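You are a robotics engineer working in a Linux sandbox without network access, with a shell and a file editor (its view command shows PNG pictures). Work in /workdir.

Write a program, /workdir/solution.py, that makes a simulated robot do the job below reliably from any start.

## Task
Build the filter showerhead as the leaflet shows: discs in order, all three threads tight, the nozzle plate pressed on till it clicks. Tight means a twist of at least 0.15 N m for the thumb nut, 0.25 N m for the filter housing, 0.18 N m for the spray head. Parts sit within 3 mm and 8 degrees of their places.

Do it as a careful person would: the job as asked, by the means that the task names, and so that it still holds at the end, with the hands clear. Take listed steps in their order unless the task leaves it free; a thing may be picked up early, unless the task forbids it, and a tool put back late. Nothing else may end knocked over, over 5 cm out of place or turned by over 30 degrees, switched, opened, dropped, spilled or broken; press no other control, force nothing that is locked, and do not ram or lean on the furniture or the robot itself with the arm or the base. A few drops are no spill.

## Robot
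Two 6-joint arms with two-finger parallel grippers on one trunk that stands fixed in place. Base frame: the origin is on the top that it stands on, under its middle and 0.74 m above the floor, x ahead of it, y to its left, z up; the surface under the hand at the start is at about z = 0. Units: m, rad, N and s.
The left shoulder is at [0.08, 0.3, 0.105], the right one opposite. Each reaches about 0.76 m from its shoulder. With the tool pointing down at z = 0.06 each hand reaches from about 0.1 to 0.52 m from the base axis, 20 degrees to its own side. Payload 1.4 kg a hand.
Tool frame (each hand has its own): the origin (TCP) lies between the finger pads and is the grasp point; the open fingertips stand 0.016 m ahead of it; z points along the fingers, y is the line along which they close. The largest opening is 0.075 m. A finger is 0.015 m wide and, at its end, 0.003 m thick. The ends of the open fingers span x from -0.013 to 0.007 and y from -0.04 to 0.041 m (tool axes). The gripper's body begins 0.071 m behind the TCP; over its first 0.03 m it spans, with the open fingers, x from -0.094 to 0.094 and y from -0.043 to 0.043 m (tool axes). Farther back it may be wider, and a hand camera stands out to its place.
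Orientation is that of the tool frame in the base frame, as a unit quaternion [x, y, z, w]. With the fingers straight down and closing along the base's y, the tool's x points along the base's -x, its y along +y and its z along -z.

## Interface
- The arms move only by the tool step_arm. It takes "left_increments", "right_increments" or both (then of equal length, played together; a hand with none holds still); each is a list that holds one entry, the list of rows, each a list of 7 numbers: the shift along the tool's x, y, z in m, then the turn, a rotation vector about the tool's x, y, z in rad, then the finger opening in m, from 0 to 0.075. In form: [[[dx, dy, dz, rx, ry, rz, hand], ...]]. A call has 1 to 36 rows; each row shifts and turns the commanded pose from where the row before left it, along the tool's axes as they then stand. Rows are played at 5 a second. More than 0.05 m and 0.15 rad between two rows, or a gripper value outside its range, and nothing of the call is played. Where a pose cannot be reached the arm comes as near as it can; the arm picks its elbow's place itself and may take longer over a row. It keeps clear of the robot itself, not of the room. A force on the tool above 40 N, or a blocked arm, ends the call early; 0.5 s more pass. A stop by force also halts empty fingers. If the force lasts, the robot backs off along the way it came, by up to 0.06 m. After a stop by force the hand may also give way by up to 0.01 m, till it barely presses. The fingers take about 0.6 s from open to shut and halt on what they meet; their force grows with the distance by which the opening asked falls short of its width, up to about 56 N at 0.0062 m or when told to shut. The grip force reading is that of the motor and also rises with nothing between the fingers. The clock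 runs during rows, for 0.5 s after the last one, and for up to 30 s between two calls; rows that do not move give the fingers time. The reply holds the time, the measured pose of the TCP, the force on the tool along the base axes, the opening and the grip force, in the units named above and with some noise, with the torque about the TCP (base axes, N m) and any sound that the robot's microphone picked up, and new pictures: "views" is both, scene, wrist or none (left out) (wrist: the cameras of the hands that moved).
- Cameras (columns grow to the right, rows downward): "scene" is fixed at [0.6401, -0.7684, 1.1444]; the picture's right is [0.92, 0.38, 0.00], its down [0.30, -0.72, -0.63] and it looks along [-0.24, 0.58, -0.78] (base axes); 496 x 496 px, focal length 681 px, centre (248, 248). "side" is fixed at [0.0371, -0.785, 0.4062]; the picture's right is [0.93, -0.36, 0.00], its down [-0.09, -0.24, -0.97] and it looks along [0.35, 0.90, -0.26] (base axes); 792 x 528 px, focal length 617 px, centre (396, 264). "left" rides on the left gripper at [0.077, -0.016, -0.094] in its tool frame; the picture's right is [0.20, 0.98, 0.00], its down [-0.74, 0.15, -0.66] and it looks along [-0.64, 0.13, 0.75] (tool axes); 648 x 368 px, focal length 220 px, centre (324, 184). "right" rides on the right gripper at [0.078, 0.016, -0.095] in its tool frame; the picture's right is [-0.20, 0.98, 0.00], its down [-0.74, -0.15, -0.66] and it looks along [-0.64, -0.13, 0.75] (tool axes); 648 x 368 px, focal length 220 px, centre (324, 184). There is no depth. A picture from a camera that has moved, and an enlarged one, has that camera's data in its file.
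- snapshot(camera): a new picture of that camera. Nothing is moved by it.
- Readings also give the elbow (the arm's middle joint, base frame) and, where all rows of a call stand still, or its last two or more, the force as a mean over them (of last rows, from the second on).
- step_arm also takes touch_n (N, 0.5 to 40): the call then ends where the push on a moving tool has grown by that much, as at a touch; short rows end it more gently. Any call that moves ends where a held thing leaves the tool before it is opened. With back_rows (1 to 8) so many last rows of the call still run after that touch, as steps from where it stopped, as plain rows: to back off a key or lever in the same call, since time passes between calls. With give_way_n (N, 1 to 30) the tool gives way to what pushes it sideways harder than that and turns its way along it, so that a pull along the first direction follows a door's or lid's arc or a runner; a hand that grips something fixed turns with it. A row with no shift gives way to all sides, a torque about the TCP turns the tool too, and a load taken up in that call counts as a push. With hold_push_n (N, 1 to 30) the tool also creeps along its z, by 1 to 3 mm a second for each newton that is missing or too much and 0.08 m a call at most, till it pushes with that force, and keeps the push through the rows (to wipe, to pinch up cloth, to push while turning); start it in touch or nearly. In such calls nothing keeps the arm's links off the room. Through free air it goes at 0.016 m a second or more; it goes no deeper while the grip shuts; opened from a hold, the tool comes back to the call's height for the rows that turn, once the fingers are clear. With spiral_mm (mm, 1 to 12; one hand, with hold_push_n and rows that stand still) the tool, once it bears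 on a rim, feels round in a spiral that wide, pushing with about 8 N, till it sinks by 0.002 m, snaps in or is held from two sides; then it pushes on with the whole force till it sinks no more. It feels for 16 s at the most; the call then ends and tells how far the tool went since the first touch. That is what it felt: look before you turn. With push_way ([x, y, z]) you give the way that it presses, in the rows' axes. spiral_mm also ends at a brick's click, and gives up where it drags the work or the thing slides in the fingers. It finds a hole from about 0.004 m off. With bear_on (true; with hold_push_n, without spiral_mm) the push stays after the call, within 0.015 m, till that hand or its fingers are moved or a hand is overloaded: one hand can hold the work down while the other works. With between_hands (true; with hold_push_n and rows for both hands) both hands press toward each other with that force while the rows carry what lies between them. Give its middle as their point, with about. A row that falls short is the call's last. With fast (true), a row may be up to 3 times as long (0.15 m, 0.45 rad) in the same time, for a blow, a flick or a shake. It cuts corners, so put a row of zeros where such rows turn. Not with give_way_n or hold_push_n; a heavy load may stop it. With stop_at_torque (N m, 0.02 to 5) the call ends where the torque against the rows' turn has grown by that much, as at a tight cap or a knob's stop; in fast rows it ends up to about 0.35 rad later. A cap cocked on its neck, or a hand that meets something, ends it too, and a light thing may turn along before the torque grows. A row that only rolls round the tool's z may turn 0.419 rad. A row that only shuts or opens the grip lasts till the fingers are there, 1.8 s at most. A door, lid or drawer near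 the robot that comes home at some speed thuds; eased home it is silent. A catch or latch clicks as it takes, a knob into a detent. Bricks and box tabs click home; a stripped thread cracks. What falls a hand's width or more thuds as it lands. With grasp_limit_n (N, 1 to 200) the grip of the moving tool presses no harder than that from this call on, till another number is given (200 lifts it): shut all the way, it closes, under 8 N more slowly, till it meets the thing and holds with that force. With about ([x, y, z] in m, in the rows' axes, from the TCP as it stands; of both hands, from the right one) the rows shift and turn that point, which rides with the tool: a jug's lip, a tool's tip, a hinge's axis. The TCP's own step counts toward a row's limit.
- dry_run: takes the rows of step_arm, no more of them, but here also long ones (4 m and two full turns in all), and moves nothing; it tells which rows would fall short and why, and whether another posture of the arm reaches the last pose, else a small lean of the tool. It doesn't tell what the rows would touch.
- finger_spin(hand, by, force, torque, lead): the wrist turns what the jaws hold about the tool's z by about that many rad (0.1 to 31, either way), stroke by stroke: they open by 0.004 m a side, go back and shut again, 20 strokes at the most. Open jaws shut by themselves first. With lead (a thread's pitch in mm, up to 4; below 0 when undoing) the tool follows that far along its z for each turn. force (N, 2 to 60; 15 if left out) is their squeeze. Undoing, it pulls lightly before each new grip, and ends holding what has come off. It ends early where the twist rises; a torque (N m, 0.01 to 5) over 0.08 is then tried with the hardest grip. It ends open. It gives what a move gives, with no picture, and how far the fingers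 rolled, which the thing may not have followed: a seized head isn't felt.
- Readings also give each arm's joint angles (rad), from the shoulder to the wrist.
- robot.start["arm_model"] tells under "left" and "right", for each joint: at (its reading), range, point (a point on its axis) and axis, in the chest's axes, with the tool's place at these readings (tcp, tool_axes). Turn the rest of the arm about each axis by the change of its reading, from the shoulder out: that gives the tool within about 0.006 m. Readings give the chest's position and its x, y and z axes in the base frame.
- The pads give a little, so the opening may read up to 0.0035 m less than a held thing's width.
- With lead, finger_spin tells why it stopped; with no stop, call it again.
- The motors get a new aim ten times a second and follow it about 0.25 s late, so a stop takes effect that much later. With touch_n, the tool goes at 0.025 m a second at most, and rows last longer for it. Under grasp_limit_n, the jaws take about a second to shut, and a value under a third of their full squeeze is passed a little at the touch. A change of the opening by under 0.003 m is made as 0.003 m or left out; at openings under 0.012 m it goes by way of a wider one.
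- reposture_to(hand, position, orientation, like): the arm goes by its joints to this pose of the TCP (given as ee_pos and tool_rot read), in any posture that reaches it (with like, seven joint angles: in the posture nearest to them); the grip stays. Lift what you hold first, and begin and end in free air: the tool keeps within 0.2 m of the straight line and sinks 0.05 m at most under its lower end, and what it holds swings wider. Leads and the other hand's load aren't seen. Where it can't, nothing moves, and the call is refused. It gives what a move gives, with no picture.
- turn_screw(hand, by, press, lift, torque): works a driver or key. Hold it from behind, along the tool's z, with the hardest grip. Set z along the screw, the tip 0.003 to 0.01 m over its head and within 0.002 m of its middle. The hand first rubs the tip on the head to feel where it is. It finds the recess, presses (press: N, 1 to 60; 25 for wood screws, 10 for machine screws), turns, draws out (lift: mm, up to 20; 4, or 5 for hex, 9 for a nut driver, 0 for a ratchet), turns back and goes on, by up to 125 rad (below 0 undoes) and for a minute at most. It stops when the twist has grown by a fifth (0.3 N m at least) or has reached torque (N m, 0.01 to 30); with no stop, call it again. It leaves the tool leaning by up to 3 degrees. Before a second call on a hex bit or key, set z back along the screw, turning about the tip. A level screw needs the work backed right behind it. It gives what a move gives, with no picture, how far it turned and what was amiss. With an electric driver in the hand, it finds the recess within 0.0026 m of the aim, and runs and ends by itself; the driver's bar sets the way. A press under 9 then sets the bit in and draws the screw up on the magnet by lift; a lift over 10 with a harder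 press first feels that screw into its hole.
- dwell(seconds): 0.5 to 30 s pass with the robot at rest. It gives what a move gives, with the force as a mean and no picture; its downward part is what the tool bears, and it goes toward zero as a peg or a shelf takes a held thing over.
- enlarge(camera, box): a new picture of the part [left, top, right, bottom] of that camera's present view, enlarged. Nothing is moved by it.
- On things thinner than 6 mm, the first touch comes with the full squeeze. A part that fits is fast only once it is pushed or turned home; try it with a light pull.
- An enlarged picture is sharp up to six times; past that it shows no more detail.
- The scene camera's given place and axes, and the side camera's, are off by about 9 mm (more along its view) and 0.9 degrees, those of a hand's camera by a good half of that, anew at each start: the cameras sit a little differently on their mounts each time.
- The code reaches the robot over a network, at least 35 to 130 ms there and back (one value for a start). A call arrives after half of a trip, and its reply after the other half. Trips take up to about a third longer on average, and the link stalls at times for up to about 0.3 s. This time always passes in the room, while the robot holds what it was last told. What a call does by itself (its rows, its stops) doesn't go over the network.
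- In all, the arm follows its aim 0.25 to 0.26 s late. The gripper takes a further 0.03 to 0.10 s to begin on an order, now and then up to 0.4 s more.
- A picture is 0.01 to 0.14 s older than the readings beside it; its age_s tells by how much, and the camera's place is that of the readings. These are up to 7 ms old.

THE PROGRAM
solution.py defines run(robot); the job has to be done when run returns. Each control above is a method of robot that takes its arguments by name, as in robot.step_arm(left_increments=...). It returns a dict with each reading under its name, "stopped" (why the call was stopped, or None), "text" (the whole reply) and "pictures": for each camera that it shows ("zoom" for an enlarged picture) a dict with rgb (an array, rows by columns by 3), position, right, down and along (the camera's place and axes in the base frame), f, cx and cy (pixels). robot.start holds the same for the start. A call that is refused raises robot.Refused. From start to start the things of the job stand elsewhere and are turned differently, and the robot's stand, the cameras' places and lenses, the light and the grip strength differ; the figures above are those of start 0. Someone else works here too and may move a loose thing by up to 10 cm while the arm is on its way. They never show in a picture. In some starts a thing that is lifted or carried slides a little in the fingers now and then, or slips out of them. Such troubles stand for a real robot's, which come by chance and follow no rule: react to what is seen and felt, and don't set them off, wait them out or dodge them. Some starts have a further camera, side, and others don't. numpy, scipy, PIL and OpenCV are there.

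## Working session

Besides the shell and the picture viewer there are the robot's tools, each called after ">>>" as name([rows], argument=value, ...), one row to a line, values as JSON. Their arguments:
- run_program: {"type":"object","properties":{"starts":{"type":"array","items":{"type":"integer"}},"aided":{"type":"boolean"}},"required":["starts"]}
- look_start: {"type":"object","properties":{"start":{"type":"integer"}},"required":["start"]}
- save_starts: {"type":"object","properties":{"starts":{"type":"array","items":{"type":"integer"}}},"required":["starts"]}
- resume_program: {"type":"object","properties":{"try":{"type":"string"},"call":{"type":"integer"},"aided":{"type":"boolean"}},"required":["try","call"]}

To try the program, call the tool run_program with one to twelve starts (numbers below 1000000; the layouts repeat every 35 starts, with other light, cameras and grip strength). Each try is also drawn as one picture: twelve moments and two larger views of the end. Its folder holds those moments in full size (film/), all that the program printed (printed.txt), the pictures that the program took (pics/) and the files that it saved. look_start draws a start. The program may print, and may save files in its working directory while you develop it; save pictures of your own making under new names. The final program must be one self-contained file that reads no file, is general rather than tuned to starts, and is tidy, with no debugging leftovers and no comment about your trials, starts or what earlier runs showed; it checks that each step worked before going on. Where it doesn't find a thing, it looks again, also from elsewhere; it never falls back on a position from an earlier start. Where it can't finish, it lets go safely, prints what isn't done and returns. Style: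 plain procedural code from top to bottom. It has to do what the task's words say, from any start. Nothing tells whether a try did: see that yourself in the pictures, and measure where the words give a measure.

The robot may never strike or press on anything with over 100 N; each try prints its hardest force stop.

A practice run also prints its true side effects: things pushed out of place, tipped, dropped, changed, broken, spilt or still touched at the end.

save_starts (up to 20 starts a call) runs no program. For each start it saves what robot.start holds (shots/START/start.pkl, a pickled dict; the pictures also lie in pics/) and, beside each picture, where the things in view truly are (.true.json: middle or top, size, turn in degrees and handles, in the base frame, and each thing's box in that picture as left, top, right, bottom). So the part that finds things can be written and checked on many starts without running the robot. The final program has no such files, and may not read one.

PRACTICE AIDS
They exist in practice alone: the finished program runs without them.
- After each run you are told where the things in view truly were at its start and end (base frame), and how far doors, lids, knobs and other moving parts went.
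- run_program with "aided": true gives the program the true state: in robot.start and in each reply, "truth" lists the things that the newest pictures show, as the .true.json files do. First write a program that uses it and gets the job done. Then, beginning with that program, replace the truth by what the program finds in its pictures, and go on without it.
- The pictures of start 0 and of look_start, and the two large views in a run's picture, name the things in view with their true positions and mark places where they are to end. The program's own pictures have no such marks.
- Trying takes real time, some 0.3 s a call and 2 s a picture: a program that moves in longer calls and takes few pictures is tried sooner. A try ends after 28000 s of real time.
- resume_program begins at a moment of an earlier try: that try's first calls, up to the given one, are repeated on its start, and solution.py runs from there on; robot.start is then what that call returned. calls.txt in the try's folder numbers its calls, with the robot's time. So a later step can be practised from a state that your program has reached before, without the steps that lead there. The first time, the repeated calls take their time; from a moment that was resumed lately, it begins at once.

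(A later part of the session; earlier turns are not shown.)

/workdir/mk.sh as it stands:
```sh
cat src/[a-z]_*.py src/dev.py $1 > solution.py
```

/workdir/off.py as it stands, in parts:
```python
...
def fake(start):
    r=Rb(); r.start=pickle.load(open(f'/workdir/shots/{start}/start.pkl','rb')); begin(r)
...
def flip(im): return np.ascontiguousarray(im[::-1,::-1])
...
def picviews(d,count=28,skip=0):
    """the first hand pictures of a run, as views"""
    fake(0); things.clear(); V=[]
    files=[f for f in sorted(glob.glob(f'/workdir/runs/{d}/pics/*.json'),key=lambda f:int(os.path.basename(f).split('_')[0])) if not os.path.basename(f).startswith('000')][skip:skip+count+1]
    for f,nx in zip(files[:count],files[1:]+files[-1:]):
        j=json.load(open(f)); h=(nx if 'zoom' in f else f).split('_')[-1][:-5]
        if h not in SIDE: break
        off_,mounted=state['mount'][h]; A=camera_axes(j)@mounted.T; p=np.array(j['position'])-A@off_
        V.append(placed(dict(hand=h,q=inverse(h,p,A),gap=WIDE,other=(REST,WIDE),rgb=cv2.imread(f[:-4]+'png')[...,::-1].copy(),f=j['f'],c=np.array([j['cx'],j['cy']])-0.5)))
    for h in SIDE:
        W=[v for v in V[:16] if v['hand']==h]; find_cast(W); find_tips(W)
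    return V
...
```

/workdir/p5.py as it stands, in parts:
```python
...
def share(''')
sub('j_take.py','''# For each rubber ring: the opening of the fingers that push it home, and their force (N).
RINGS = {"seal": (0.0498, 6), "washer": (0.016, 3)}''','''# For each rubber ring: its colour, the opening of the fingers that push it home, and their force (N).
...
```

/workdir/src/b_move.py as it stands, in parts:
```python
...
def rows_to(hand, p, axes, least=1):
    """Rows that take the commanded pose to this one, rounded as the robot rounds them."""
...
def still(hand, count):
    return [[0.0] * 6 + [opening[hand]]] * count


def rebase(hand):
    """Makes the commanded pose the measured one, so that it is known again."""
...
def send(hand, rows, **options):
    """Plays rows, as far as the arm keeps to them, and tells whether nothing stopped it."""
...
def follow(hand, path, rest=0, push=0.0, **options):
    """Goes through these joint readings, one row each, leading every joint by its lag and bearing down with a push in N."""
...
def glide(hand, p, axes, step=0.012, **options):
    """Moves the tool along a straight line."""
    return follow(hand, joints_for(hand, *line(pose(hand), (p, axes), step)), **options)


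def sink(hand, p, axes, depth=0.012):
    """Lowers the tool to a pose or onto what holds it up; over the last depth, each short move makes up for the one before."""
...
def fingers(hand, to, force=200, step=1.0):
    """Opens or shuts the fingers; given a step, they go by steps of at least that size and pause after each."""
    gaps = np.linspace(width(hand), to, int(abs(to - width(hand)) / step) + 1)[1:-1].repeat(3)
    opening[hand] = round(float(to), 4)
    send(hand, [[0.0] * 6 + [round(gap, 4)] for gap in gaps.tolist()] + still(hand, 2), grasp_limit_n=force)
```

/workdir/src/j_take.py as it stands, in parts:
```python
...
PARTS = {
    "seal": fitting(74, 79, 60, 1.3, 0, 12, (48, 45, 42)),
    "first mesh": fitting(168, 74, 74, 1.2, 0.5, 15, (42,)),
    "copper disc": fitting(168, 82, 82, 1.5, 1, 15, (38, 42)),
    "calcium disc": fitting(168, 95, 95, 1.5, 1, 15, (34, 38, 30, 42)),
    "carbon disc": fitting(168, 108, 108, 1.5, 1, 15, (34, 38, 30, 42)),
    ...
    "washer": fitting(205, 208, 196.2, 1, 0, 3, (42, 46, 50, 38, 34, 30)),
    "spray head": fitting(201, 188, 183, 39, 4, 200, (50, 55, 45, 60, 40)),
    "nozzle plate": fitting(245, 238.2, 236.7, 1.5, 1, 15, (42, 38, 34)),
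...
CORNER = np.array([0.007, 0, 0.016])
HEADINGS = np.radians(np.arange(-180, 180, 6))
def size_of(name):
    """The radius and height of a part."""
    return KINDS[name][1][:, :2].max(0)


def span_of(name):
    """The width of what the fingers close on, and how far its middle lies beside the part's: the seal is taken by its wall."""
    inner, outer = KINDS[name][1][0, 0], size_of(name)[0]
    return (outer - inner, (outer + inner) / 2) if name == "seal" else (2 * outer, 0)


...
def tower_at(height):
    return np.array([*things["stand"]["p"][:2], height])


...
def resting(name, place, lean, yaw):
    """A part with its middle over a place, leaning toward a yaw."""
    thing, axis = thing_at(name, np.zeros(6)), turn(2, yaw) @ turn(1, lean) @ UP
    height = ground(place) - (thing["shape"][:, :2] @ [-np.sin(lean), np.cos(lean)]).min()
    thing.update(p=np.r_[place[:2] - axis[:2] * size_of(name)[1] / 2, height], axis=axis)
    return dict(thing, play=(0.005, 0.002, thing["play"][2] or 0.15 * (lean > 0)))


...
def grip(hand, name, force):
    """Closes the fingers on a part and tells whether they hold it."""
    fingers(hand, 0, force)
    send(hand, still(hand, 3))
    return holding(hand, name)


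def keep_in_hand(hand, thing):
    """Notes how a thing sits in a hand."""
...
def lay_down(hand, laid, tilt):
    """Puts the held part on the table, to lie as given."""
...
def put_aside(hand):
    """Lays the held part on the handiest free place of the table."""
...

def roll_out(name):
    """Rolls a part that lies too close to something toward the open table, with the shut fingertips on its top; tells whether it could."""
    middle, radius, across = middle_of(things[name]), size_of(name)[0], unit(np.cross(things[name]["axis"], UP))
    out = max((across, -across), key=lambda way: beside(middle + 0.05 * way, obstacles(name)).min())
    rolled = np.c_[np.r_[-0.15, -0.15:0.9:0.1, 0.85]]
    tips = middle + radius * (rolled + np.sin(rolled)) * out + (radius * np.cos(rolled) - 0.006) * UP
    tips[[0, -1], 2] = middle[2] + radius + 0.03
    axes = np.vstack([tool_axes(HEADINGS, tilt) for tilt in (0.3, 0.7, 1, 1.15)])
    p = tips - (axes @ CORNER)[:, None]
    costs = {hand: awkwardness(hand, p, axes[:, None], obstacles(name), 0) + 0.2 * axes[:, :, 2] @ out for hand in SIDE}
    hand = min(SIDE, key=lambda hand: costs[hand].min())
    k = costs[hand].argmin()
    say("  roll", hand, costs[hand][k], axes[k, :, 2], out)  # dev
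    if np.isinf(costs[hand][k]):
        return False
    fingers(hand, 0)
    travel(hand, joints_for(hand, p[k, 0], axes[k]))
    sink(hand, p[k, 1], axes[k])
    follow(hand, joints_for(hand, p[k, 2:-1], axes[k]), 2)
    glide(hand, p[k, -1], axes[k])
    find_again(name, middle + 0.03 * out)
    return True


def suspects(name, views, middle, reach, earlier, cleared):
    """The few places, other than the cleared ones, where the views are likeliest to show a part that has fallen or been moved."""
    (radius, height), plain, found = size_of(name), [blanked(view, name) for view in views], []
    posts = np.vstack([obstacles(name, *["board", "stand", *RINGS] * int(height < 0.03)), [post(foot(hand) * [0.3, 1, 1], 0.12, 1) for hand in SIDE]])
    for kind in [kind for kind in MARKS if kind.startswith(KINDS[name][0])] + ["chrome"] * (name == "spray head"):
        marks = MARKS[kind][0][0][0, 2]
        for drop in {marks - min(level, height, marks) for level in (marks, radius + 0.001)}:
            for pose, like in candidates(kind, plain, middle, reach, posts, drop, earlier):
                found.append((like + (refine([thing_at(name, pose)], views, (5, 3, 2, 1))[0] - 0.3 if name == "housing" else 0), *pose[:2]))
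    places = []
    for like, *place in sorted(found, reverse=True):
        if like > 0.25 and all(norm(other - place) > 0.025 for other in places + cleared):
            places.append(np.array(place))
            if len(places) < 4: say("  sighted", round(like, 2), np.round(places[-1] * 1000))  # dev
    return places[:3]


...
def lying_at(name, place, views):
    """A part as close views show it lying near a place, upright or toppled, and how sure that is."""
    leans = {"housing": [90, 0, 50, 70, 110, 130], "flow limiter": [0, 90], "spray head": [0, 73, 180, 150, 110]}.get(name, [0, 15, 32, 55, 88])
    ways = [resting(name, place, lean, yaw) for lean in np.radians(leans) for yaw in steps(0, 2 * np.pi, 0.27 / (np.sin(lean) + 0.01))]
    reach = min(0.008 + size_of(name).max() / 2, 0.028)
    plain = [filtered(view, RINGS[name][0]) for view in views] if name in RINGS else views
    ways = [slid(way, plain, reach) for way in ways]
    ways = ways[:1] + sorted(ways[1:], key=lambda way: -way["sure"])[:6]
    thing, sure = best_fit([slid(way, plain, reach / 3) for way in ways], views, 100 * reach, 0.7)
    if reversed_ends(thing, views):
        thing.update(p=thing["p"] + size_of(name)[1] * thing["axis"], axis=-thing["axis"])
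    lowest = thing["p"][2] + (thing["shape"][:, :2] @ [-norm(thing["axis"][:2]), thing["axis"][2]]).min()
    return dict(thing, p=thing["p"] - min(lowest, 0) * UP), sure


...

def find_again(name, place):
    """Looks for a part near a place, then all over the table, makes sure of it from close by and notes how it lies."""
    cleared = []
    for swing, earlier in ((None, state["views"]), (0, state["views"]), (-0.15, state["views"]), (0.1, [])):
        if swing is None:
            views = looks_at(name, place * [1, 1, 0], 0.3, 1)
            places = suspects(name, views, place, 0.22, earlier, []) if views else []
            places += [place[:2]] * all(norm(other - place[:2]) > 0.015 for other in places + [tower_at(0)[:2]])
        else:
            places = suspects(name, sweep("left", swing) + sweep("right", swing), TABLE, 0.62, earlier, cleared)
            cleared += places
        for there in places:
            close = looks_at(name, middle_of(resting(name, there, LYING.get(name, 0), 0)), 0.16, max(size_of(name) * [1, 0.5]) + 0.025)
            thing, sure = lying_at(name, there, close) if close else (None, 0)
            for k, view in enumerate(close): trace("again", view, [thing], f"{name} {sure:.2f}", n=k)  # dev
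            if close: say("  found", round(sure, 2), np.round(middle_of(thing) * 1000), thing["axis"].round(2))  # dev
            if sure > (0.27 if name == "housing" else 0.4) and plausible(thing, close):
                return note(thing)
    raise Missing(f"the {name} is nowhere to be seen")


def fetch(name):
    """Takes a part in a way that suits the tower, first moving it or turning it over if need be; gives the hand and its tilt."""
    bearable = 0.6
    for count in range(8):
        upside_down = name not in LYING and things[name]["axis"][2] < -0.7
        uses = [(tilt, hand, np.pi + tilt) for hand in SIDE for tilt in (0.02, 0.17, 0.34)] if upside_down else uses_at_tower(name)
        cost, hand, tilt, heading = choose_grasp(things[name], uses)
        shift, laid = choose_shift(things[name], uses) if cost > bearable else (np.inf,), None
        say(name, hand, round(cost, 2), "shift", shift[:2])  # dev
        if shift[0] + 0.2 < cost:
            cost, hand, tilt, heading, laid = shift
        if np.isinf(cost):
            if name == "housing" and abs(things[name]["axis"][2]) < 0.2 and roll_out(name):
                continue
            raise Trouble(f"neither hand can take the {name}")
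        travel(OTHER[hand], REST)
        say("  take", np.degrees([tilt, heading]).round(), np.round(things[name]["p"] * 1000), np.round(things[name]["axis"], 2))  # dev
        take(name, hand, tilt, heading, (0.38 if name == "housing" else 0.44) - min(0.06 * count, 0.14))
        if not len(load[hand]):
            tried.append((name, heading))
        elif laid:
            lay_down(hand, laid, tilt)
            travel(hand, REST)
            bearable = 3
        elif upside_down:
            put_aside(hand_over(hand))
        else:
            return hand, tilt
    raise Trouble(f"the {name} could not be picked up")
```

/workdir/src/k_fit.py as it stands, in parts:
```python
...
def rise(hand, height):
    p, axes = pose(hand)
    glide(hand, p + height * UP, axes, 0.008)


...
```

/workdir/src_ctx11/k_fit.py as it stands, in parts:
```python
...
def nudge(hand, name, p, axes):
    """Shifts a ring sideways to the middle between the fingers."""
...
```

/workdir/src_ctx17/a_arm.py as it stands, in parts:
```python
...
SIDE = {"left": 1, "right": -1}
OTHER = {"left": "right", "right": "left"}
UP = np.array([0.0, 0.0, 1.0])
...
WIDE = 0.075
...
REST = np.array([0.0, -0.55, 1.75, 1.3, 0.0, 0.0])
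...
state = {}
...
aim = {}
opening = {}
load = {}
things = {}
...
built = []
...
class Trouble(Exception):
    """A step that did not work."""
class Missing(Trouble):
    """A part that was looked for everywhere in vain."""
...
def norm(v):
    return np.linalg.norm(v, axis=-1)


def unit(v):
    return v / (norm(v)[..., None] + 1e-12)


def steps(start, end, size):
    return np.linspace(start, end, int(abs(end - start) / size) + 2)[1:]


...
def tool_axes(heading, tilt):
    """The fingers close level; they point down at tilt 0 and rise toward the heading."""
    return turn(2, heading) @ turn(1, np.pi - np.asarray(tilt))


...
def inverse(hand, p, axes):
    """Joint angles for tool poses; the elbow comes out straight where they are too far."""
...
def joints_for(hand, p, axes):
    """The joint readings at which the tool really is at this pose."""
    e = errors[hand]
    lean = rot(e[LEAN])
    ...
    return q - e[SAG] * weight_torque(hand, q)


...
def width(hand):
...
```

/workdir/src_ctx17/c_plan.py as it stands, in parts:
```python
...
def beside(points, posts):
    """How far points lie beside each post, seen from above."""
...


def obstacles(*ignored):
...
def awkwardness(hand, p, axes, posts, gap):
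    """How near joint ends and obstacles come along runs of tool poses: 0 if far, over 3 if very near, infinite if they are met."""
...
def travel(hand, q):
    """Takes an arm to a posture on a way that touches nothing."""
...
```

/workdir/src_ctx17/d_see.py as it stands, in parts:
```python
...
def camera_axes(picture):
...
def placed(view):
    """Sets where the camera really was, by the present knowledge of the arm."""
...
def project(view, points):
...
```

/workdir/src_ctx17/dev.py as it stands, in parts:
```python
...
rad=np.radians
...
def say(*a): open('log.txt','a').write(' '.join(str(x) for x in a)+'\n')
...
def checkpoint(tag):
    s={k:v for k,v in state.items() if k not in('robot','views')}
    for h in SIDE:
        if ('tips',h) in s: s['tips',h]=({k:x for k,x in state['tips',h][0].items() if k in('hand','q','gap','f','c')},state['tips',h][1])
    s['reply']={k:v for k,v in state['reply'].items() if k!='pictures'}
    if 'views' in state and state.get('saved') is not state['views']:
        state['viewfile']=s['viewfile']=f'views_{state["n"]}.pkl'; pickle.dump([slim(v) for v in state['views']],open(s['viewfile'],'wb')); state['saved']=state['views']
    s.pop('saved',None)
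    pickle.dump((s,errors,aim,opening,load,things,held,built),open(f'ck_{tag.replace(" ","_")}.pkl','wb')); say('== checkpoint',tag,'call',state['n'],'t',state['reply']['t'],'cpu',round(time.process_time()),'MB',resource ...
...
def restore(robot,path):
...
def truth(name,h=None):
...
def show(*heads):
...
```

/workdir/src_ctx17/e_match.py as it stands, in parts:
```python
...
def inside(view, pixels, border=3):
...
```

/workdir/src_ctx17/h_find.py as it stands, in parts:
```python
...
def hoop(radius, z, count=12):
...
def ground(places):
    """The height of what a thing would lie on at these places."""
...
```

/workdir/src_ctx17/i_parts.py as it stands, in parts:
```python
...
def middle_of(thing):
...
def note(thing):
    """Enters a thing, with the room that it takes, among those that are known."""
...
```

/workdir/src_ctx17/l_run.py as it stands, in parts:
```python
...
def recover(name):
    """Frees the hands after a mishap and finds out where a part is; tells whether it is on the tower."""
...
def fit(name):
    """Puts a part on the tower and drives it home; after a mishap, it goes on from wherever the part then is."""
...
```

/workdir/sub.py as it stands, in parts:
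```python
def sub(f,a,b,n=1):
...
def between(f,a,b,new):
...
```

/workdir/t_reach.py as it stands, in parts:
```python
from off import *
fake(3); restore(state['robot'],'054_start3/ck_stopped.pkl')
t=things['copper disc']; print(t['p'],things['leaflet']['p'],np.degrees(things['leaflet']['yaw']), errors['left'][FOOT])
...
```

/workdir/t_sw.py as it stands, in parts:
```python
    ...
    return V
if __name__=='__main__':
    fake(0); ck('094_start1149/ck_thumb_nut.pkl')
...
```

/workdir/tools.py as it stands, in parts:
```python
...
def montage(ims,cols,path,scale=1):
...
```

```bash
cd /workdir && cat > t_lost.py <<'EOF'
from off import *
def lost_views(d,ckp,lo,hi,start):
    fake(0); s,*rest=pickle.load(open(f'runs/{d}/{ckp}','rb')); state.update(s)
    for a,b in zip((errors,aim,opening,load,things,held),rest): a.update(b)
    built[:]=rest[6]; state['views']=pickle.load(open(f'runs/{d}/'+s['viewfile'],'rb'))
    V=[]
    for f in sorted(glob.glob(f'runs/{d}/pics/*.json'),key=lambda f:int(os.path.basename(f).split('_')[0])):
        n=int(os.path.basename(f).split('_')[0]); h=f.split('_')[-1][:-5]
        if not lo<=n<=hi or h not in SIDE: continue
        j=json.load(open(f)); off_,mounted=state['mount'][h]; A=camera_axes(j)@mounted.T; p=np.array(j['position'])-A@off_
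        V.append(placed(dict(n=n,hand=h,q=inverse(h,p,A),gap=WIDE,other=(REST,WIDE),rgb=cv2.imread(f[:-4]+'png')[...,::-1].copy(),f=j['f'],c=np.array([j['cx'],j['cy']])-0.5)))
    return V
if __name__=='__main__':
    V=lost_views('097_start1157','ck_stopped.pkl',1414,1446,1157)
    P=things['spray head']['p']+[0.006,0.024,0.007]; print(things['spray head']['p'],len(V)); ims=[]
    for v in V:
        u=project(v,P)
        if inside(v,u[None]).all():
            im=cv2.getRectSubPix(v['rgb'],(80,80),tuple(map(float,u))); im=cv2.resize(im,None,fx=4,fy=4,interpolation=2); cv2.circle(im,(160,160),30,(255,0,0)); im=flip(im); cv2.putText(im,str(v['n']),(4,20),0,0.6,(255,255,0),2); ims.append(im)
    montage(ims,5,'m.png',0.9)
EOF
python t_lost.py
```

```text
[ 0.2963 -0.1272  0.    ] 16
```

View /workdir/m.png

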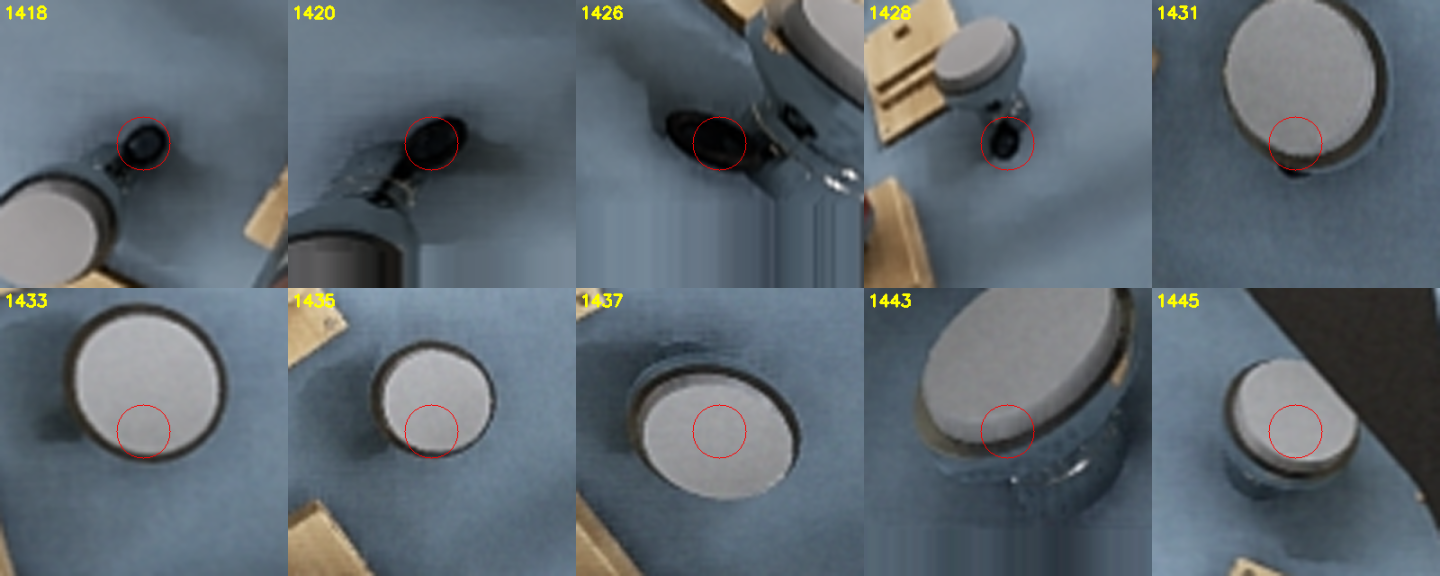

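```bash
cd /workdir && cat > ed.py <<'EOF'
from sub import *
between('j_take.py','def roll_out(name):','def suspects(','''def nudge(name):
    """Rolls or drags a part that lies too close to something toward the open table, with the shut fingertips on its top."""
    middle, axis, (radius, height), posts = middle_of(things[name]), things[name]["axis"], size_of(name), obstacles(name)
    rolls, top, angles = abs(axis[2]) < 0.4, radius * norm(axis[:2]) + height / 2 * abs(axis[2]), np.c_[np.r_[-0.15, -0.15:0.9:0.1, 0.85]]
    outs = np.outer([1, -1], unit(np.cross(axis, UP))) if rolls else hoop(1000, 0, 24)
    out = outs[beside(middle + 0.05 * outs, posts).min(-1).argmax()]
    heights = top - rolls * radius * (1 - np.cos(angles)) - min(0.002 + top / 5, 0.006)
    heights[[0, -1]] = top + 0.03
    axes = np.vstack([tool_axes(HEADINGS, tilt) for tilt in (-0.3, 0, 0.3, 0.7, 1, 1.15)])
    p = middle + max(radius, 0.015) * (angles + np.sin(angles)) * out + heights * UP - (axes @ CORNER)[:, None]
    costs = {hand: awkwardness(hand, p, axes[:, None], posts, 0) + 0.2 * axes[:, :, 2] @ out for hand in SIDE}
    hand = min(SIDE, key=lambda hand: costs[hand].min())
    k = costs[hand].argmin()
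    say("  nudge", hand, costs[hand][k], axes[k, :, 2], out)  # dev
    if np.isinf(costs[hand][k]):
        raise Trouble(f"neither hand can take the {name}")
    travel(OTHER[hand], REST)
    fingers(hand, 0)
    travel(hand, joints_for(hand, p[k, 0], axes[k]))
    sink(hand, p[k, 1], axes[k])
    follow(hand, joints_for(hand, p[k, 2:-1], axes[k]), 2)
    glide(hand, p[k, -1], axes[k])
    fingers(hand, WIDE)
    find_again(name, middle + 0.03 * out)


def make_room(name):
    """Moves a taller loose part away from beside a part, or else the part itself away from what it lies against."""
    for other in PARTS:
        gap = beside(middle_of(things[name]), np.array(things[other]["posts"])).min() - size_of(name)[0]
        if other not in built and size_of(other)[1] > size_of(name)[1] and gap < 0.012:
            hand = fetch(other)[0]
            put_aside(hand)
            return travel(hand, REST)
    nudge(name)


''')
sub('j_take.py','''            if name == "housing" and abs(things[name]["axis"][2]) < 0.2 and roll_out(name):
                continue
            raise Trouble(f"neither hand can take the {name}")
''','''            make_room(name)
            continue
''')
sub('j_take.py','''def find_again(name, place):
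    """Looks for a part near a place, then all over the table, makes sure of it from close by and notes how it lies."""''','''def find_again(name, place, last=False):
    """Looks for a part near a place, all over the table and under the spray head, makes sure of it from close by and notes how it lies."""''')
sub('j_take.py','''    raise Missing(f"the {name} is nowhere to be seen")
''','''    if last or name in ("housing", "spray head", "nozzle plate"):
        raise Missing(f"the {name} is nowhere to be seen")
    note(resting(name, middle_of(things["spray head"]), 0, 0))
    make_room(name)
    find_again(name, things[name]["p"], True)
''')
sub('j_take.py','''    ways = [resting(name, place, lean, yaw) for lean in np.radians(leans) for yaw in steps(0, 2 * np.pi, 0.27 / (np.sin(lean) + 0.01))]
''','''    levels = {ground(spot): spot for spot in [place, *(place + hoop(8, 0)[:, :2]), place]}
    ways = [resting(name, spot, lean, yaw) for spot in levels.values() for lean in np.radians(leans)
            for yaw in steps(0, 2 * np.pi, 0.27 / (np.sin(lean) + 0.01))]
''')
EOF
python ed.py
cat > e78.py <<'EOF'


def run(robot):
    restore(robot,'097_start1155/ck_flow_limiter.pkl'); state['reply']=robot.start; state['truth']={}
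    hand='right'; opening[hand]=0.0368
    gaps = np.linspace(width(hand), 0.0368, int(abs(0.0368 - width(hand)) / 0.0031) + 1)[1:-1]
    send(hand, [[0.0] * 6 + [round(gap, 4)] for gap in gaps.tolist()] + still(hand, 2), grasp_limit_n=200)
    for h in SIDE: rebase(h)
    note(dict(things['washer'],p=tower_at(0.208),axis=UP)); rise(hand,0.02)
    try:
        recover('washer'); fit('washer')
    except Trouble as t: print(t)
    truth('washer'); show('TRUE','TEXT','grip','sunk','ring','comb','push','hook','TROU','nudge','found','sight','washer')
EOF
sh mk.sh e78.py
```

```text
(no output)
```

>>> resume_program(try="097_start1155", call=1266, aided=true)

```text
start 1155: the program ran to its end; ended at 2231 s after 195 calls; force stops 0; side effects: none; picture: runs/103_start1155/film.png
truly, at the start (base frame, m): housing seal middle [0.332, -0.222, 0.019], turned -85.0 degrees; mesh screen middle [0.548, -0.107, 0.004], turned 136.0 degrees; copper filter disc middle [0.422, 0.104, 0.007], turned -140.0 degrees; calcium filter disc middle [0.309, 0.22, 0.007], turned 124.0 degrees; carbon filter disc middle [0.504, 0.269, 0.007], turned 155.0 degrees; clay filter disc middle [0.542, 0.103, 0.007], turned 165.0 degrees; zeolite filter disc middle [0.411, 0.199, 0.007], turned 30.0 degrees; mesh screen middle [0.247, 0.054, 0.004], turned -2.0 degrees; flow limiter middle [0.33, -0.131, 0.01], turned 85.0 degrees; rubber washer middle [0.34, -0.28, 0.02], turned -90.0 degrees; thumb nut middle [0.33, 0.102, 0.007], turned -65.0 degrees; filter housing middle [0.605, -0.172, 0.029], turned 79.0 degrees; spray head middle [0.299, -0.025, 0.031], turned 76.0 degrees; nozzle plate middle [0.427, -0.155, 0.007], turned -76.0 degrees; leaflet middle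 [0.715, 0.176, 0.133], turned -90.0 degrees
truly, at the end (base frame, m): housing seal middle [0.41, -0.05, 0.063], turned -112.0 degrees; mesh screen middle [0.41, -0.049, 0.078], turned 147.0 degrees; copper filter disc middle [0.41, -0.049, 0.088], turned 170.0 degrees; calcium filter disc middle [0.411, -0.05, 0.101], turned 46.0 degrees; carbon filter disc middle [0.411, -0.05, 0.114], turned 79.0 degrees; clay filter disc middle [0.41, -0.049, 0.127], turned 161.0 degrees; zeolite filter disc middle [0.411, -0.05, 0.14], turned -36.0 degrees; mesh screen middle [0.411, -0.05, 0.151], turned -35.0 degrees; flow limiter middle [0.409, -0.05, 0.195], turned 83.0 degrees; rubber washer middle [0.41, -0.05, 0.199], turned -72.0 degrees; thumb nut middle [0.41, -0.05, 0.161], turned -98.0 degrees; filter housing middle [0.41, -0.05, 0.131], turned 120.0 degrees; spray head middle [0.299, -0.025, 0.031], turned 76.0 degrees; nozzle plate middle [0.427, -0.155, 0.007], turned -76.0 degrees; leaflet middle [0.715, 0.176, 0.133], turned -90.0 degrees
  TEXT 1238 heard: thud
  TRUE washer [ 376 -106   10] tilt 90 yaw -157.0 size [0.021, 0.02, 0.005]
  ring 1246 0.00
  ring 1249 0.00
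  sighted 0.52 [ 347. -211.]
  sighted 0.38 [ 310. -211.]
  sighted 0.33 [ 374. -106.]
  found 0.42 [ 334. -211.   26.] [-0.01 -0.91  0.42]
  found 0.24 [ 314. -222.   25.] [0.01 0.86 0.52]
  found 0.67 [ 369. -107.   11.] [-0.39  0.92 -0.  ]
washer None inf shift (inf, None)
  nudge right 0.7667360719866808 [-0.2196  0.1977 -0.9553] [-0.92  -0.392  0.   ]
  sighted 0.35 [ 377. -105.]
  sighted 0.27 [ 315. -213.]
  found 0.7 [ 372. -106.   10.] [-0.35  0.94  0.  ]
washer None inf shift (inf, None)
  nudge right 1.0467964219727883 [-0.2391  0.1737 -0.9553] [-0.9379 -0.3469  0.    ]
  sighted 0.39 [ 363. -103.]
  sighted 0.27 [ 312. -213.]
  sighted 0.26 [ 333. -265.]
  found 0.67 [ 361. -108.   10.] [-0.02  1.   -0.  ]
washer None inf shift (inf, None)
  nudge right 0.133739648448102 [-0.2196  0.1977 -0.9553] [-0.9998 -0.0223  0.    ]
  sighted 0.71 [349. -96.]
  found 0.79 [349. -96.   3.] [-0.01 -0.02  1.  ]
washer right 0.51 shift (inf,)
  grip n1360 F [-0.8 -0.4  0. ] w 0.0132 g 4.5
  sunk [  0.1  -0.5 205.3] n1374 F [0.9 1.  0.2] w 0.0129 g 3.7
  ring 1383 r 35 0.84 high 10.9 [0.1 0.9] [-19.  26.]
  hooked -3.3 4.6 206.8 n1402 F [0.8 0.5 1.4] w 0.015 g 0.1
  ring 1407 r 36 0.84 high 9.3 [0.3 0.6] [-16.  24.]
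  ring 1412 r 36 0.83 high 9.5 [-0.4  0.3] [-15.  23.]
  hooked -1.9 5.0 206.0 n1427 F [-0.6  1.   0. ] w 0.015 g 0.1
  ring 1430 r 36 0.88 high -0.1 [0.1 0.6] [1. 1.]
  TRUE washer [410 -50 199] tilt 0 yaw -72.0 size [0.021, 0.02, 0.005]
```

```bash
cd /workdir && cat > e79.py <<'EOF'


def run(robot):
    restore(robot,'097_start1155/ck_flow_limiter.pkl'); state['reply']=robot.start; state['truth']={}
    hand='right'; opening[hand]=0
    for h in SIDE: rebase(h)
    keep_in_hand(hand,dict(things['washer'],p=tower_at(0.2054),axis=UP))
    rise(hand,0.03)
    try:
        lay_down(hand,resting('washer',np.array([0.3,-0.12]),0,0),rad(42)); truth('washer')
        find_again('washer',things['washer']['p'])
        hand,tilt=fetch('spray head'); lay_down(hand,resting('spray head',things['washer']['p']+[0,-0.0275,0],0,0),tilt); truth('washer'); truth('spray head')
        note(dict(things['washer'],p=tower_at(0.208),axis=UP))
        recover('washer'); fit('washer')
    except Trouble as t: print(t)
    truth('washer'); show('TRUE','TEXT','grip','sunk','ring','comb','push','hook','TROU','nudge','found','sight','washer','spray')
EOF
sh mk.sh e79.py
```

```text
(no output)
```

>>> resume_program(try="097_start1155", call=1266, aided=true)

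```text
start 1155: the program ran to its end; ended at 2340 s after 260 calls; force stops 0; side effects: none; picture: runs/104_start1155/film.png
truly, at the start (base frame, m): housing seal middle [0.332, -0.222, 0.019], turned -85.0 degrees; mesh screen middle [0.548, -0.107, 0.004], turned 136.0 degrees; copper filter disc middle [0.422, 0.104, 0.007], turned -140.0 degrees; calcium filter disc middle [0.309, 0.22, 0.007], turned 124.0 degrees; carbon filter disc middle [0.504, 0.269, 0.007], turned 155.0 degrees; clay filter disc middle [0.542, 0.103, 0.007], turned 165.0 degrees; zeolite filter disc middle [0.411, 0.199, 0.007], turned 30.0 degrees; mesh screen middle [0.247, 0.054, 0.004], turned -2.0 degrees; flow limiter middle [0.33, -0.131, 0.01], turned 85.0 degrees; rubber washer middle [0.34, -0.28, 0.02], turned -90.0 degrees; thumb nut middle [0.33, 0.102, 0.007], turned -65.0 degrees; filter housing middle [0.605, -0.172, 0.029], turned 79.0 degrees; spray head middle [0.299, -0.025, 0.031], turned 76.0 degrees; nozzle plate middle [0.427, -0.155, 0.007], turned -76.0 degrees; leaflet middle [0.715, 0.176, 0.133], turned -90.0 degrees
truly, at the end (base frame, m): housing seal middle [0.41, -0.05, 0.063], turned -112.0 degrees; mesh screen middle [0.41, -0.049, 0.078], turned 147.0 degrees; copper filter disc middle [0.41, -0.049, 0.088], turned 170.0 degrees; calcium filter disc middle [0.411, -0.05, 0.101], turned 46.0 degrees; carbon filter disc middle [0.411, -0.05, 0.114], turned 79.0 degrees; clay filter disc middle [0.41, -0.049, 0.127], turned 161.0 degrees; zeolite filter disc middle [0.411, -0.05, 0.14], turned -36.0 degrees; mesh screen middle [0.411, -0.05, 0.151], turned -35.0 degrees; flow limiter middle [0.41, -0.05, 0.195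], turned 87.0 degrees; rubber washer middle [0.41, -0.05, 0.199], turned -28.0 degrees; thumb nut middle [0.41, -0.05, 0.161], turned -98.0 degrees; filter housing middle [0.41, -0.05, 0.131], turned 120.0 degrees; spray head middle [0.408, 0.242, 0.031], turned 94.0 degrees; nozzle plate middle [0.427, -0.155, 0.007], turned -76.0 degrees; leaflet middle [0.715, 0.176, 0.133], turned -90.0 degrees
  TRUE washer [ 304 -118    3] tilt 0 yaw -55.0 size [0.021, 0.02, 0.005]
  sighted 0.82 [ 298. -119.]
  found 0.81 [ 299. -118.    3.] [-0.03  0.    1.  ]
spray head right 0.0 shift (inf,)
  grip n1282 F [ 0.3 -0.6  0. ] w 0.0561 g 55.3
  TRUE washer [ 304 -118    3] tilt 0 yaw -55.0 size [0.021, 0.02, 0.005]
  TRUE spray head [ 308 -145   31] tilt 0 yaw 58.0 size [0.058, 0.058, 0.062]
  TRUE washer [ 304 -118    3] tilt 0 yaw -55.0 size [0.021, 0.02, 0.005]
  ring 1302 0.01
  ring 1305 0.00
  sighted 0.26 [ 384. -183.]
  found 0.23 [ 370. -193.   10.] [ 0.83 -0.01  0.56]
  sighted 0.29 [ 301. -105.]
  found 0.78 [ 301. -118.    3.] [-0.06  0.01  1.  ]
washer None inf shift (np.float64(5.236467004432734), 'right')
  sighted 0.29 [ 310. -106.]
  found 0.77 [ 302. -118.    3.] [-0.07  0.02  1.  ]
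washer None inf shift (inf, None)
spray head right 0.0 shift (inf,)
  grip n1382 F [0.4 0.  0.7] w 0.0561 g 56.4
washer right 0.11 shift (inf,)
  grip n1417 F [-2.1 -0.4  6.6] w 0.0309 g 1.7
  sighted 0.79 [ 299. -118.]
  found 0.81 [ 300. -117.    3.] [-0.02 -0.01  1.  ]
washer left 0.11 shift (inf,)
  grip n1446 F [-0.7  1.3  1.5] w 0.0138 g 2.9
  sunk [  0.3   0.  206.3] n1463 F [ 0.4 -0.6  0.4] w 0.0138 g 2.9
  ring 1472 l -48 0.86 high 12.1 [1.1 0.9] [27. 20.]
  hooked -4.7 5.1 206.2 n1491 F [ 0.9 -1.   0.3] w 0.0147 g 0.0
  ring 1495 l -48 0.88 high -0.1 [0.3 0.1] [ 1. -1.]
  TRUE washer [410 -50 199] tilt 0 yaw -28.0 size [0.021, 0.02, 0.005]
```

```bash
cd /workdir && cat > ed.py <<'EOF'
from sub import *
sub('j_take.py','''    """Closes the fingers on a part and tells whether they hold it."""
    fingers(hand, 0, force)
    send(hand, still(hand, 3))
''','''    """Closes the fingers on a part and tells whether they hold it; the hand eases up while their tips drag on the table."""
    fingers(hand, 0, force)
    send(hand, still(hand, 3))
    for _ in range(5):
        if width(hand) > span_of(name)[0] + 0.003:
            send(hand, rows_to(hand, aim[hand][0] + 0.0012 * UP, aim[hand][1]) + still(hand, 5))
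''')
EOF
python ed.py; sh mk.sh e79.py
```

```text
(no output)
```

>>> resume_program(try="097_start1155", call=1266, aided=true)

```text
start 1155: the program ran to its end; ended at 2419 s after 300 calls; force stops 0; side effects: none; picture: runs/105_start1155/film.png
truly, at the start (base frame, m): housing seal middle [0.332, -0.222, 0.019], turned -85.0 degrees; mesh screen middle [0.548, -0.107, 0.004], turned 136.0 degrees; copper filter disc middle [0.422, 0.104, 0.007], turned -140.0 degrees; calcium filter disc middle [0.309, 0.22, 0.007], turned 124.0 degrees; carbon filter disc middle [0.504, 0.269, 0.007], turned 155.0 degrees; clay filter disc middle [0.542, 0.103, 0.007], turned 165.0 degrees; zeolite filter disc middle [0.411, 0.199, 0.007], turned 30.0 degrees; mesh screen middle [0.247, 0.054, 0.004], turned -2.0 degrees; flow limiter middle [0.33, -0.131, 0.01], turned 85.0 degrees; rubber washer middle [0.34, -0.28, 0.02], turned -90.0 degrees; thumb nut middle [0.33, 0.102, 0.007], turned -65.0 degrees; filter housing middle [0.605, -0.172, 0.029], turned 79.0 degrees; spray head middle [0.299, -0.025, 0.031], turned 76.0 degrees; nozzle plate middle [0.427, -0.155, 0.007], turned -76.0 degrees; leaflet middle [0.715, 0.176, 0.133], turned -90.0 degrees
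truly, at the end (base frame, m): housing seal middle [0.41, -0.05, 0.063], turned -112.0 degrees; mesh screen middle [0.41, -0.049, 0.078], turned 147.0 degrees; copper filter disc middle [0.41, -0.049, 0.088], turned 170.0 degrees; calcium filter disc middle [0.411, -0.05, 0.101], turned 46.0 degrees; carbon filter disc middle [0.411, -0.05, 0.114], turned 79.0 degrees; clay filter disc middle [0.41, -0.049, 0.127], turned 161.0 degrees; zeolite filter disc middle [0.411, -0.05, 0.14], turned -36.0 degrees; mesh screen middle [0.411, -0.05, 0.151], turned -35.0 degrees; flow limiter middle [0.41, -0.05, 0.195], turned 86.0 degrees; rubber washer middle [0.41, -0.05, 0.199], turned -36.0 degrees; thumb nut middle [0.41, -0.05, 0.161], turned -98.0 degrees; filter housing middle [0.41, -0.05, 0.131], turned 120.0 degrees; spray head middle [0.407, 0.242, 0.031], turned 94.0 degrees; nozzle plate middle [0.427, -0.155, 0.007], turned -76.0 degrees; leaflet middle [0.715, 0.176, 0.133], turned -90.0 degrees
  TRUE washer [ 304 -118    3] tilt 0 yaw -55.0 size [0.021, 0.02, 0.005]
  sighted 0.93 [ 298. -118.]
  found 0.8 [ 299. -117.    3.] [-0.02 -0.    1.  ]
spray head right 0.0 shift (inf,)
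  grip n1282 F [-1.1 -0.7  1. ] w 0.0561 g 55.6
  TRUE washer [ 304 -118    3] tilt 0 yaw -55.0 size [0.021, 0.02, 0.005]
  TRUE spray head [ 308 -144   31] tilt 0 yaw 76.0 size [0.058, 0.058, 0.062]
  TRUE washer [ 304 -118    3] tilt 0 yaw -55.0 size [0.021, 0.02, 0.005]
  ring 1302 0.00
  ring 1305 0.00
  sighted 0.3 [ 384. -182.]
  sighted 0.29 [394. -97.]
  found 0.23 [ 372. -197.   10.] [0.82 0.21 0.53]
  found 0.24 [ 379. -108.   15.] [0.   0.79 0.62]
spray head right 0.0 shift (inf,)
  grip n1435 F [ 0.2 -0.4  0.4] w 0.0561 g 56.0
  sighted 0.91 [ 298. -118.]
  found 0.81 [ 299. -117.    3.] [-0.03 -0.    1.  ]
washer right 0.02 shift (inf,)
  grip n1481 F [ 0.8 -0.2  1.1] w 0.0138 g 2.6
  sunk [ -0.6  -0.6 206.3] n1492 F [1.7 0.2 0.7] w 0.0138 g 2.7
  ring 1500 r 36 0.84 high 9.6 [0.5 0.5] [-13. -24.]
  ring 1508 r -18 0.86 high 10.3 [ 0.7 -0.5] [-15. -25.]
  hooked -2.1 5.1 204.5 n1530 F [-1.4 -1.8 -1.3] w 0.0153 g 0.1
  ring 1535 r -18 0.90 high 0.2 [ 1.1 -0.7] [-0. -1.]
  TRUE washer [410 -50 199] tilt 0 yaw -36.0 size [0.021, 0.02, 0.005]
```

```bash
cd /workdir && sh mk.sh && python -c "import solution"
```

```text
(no output)
```

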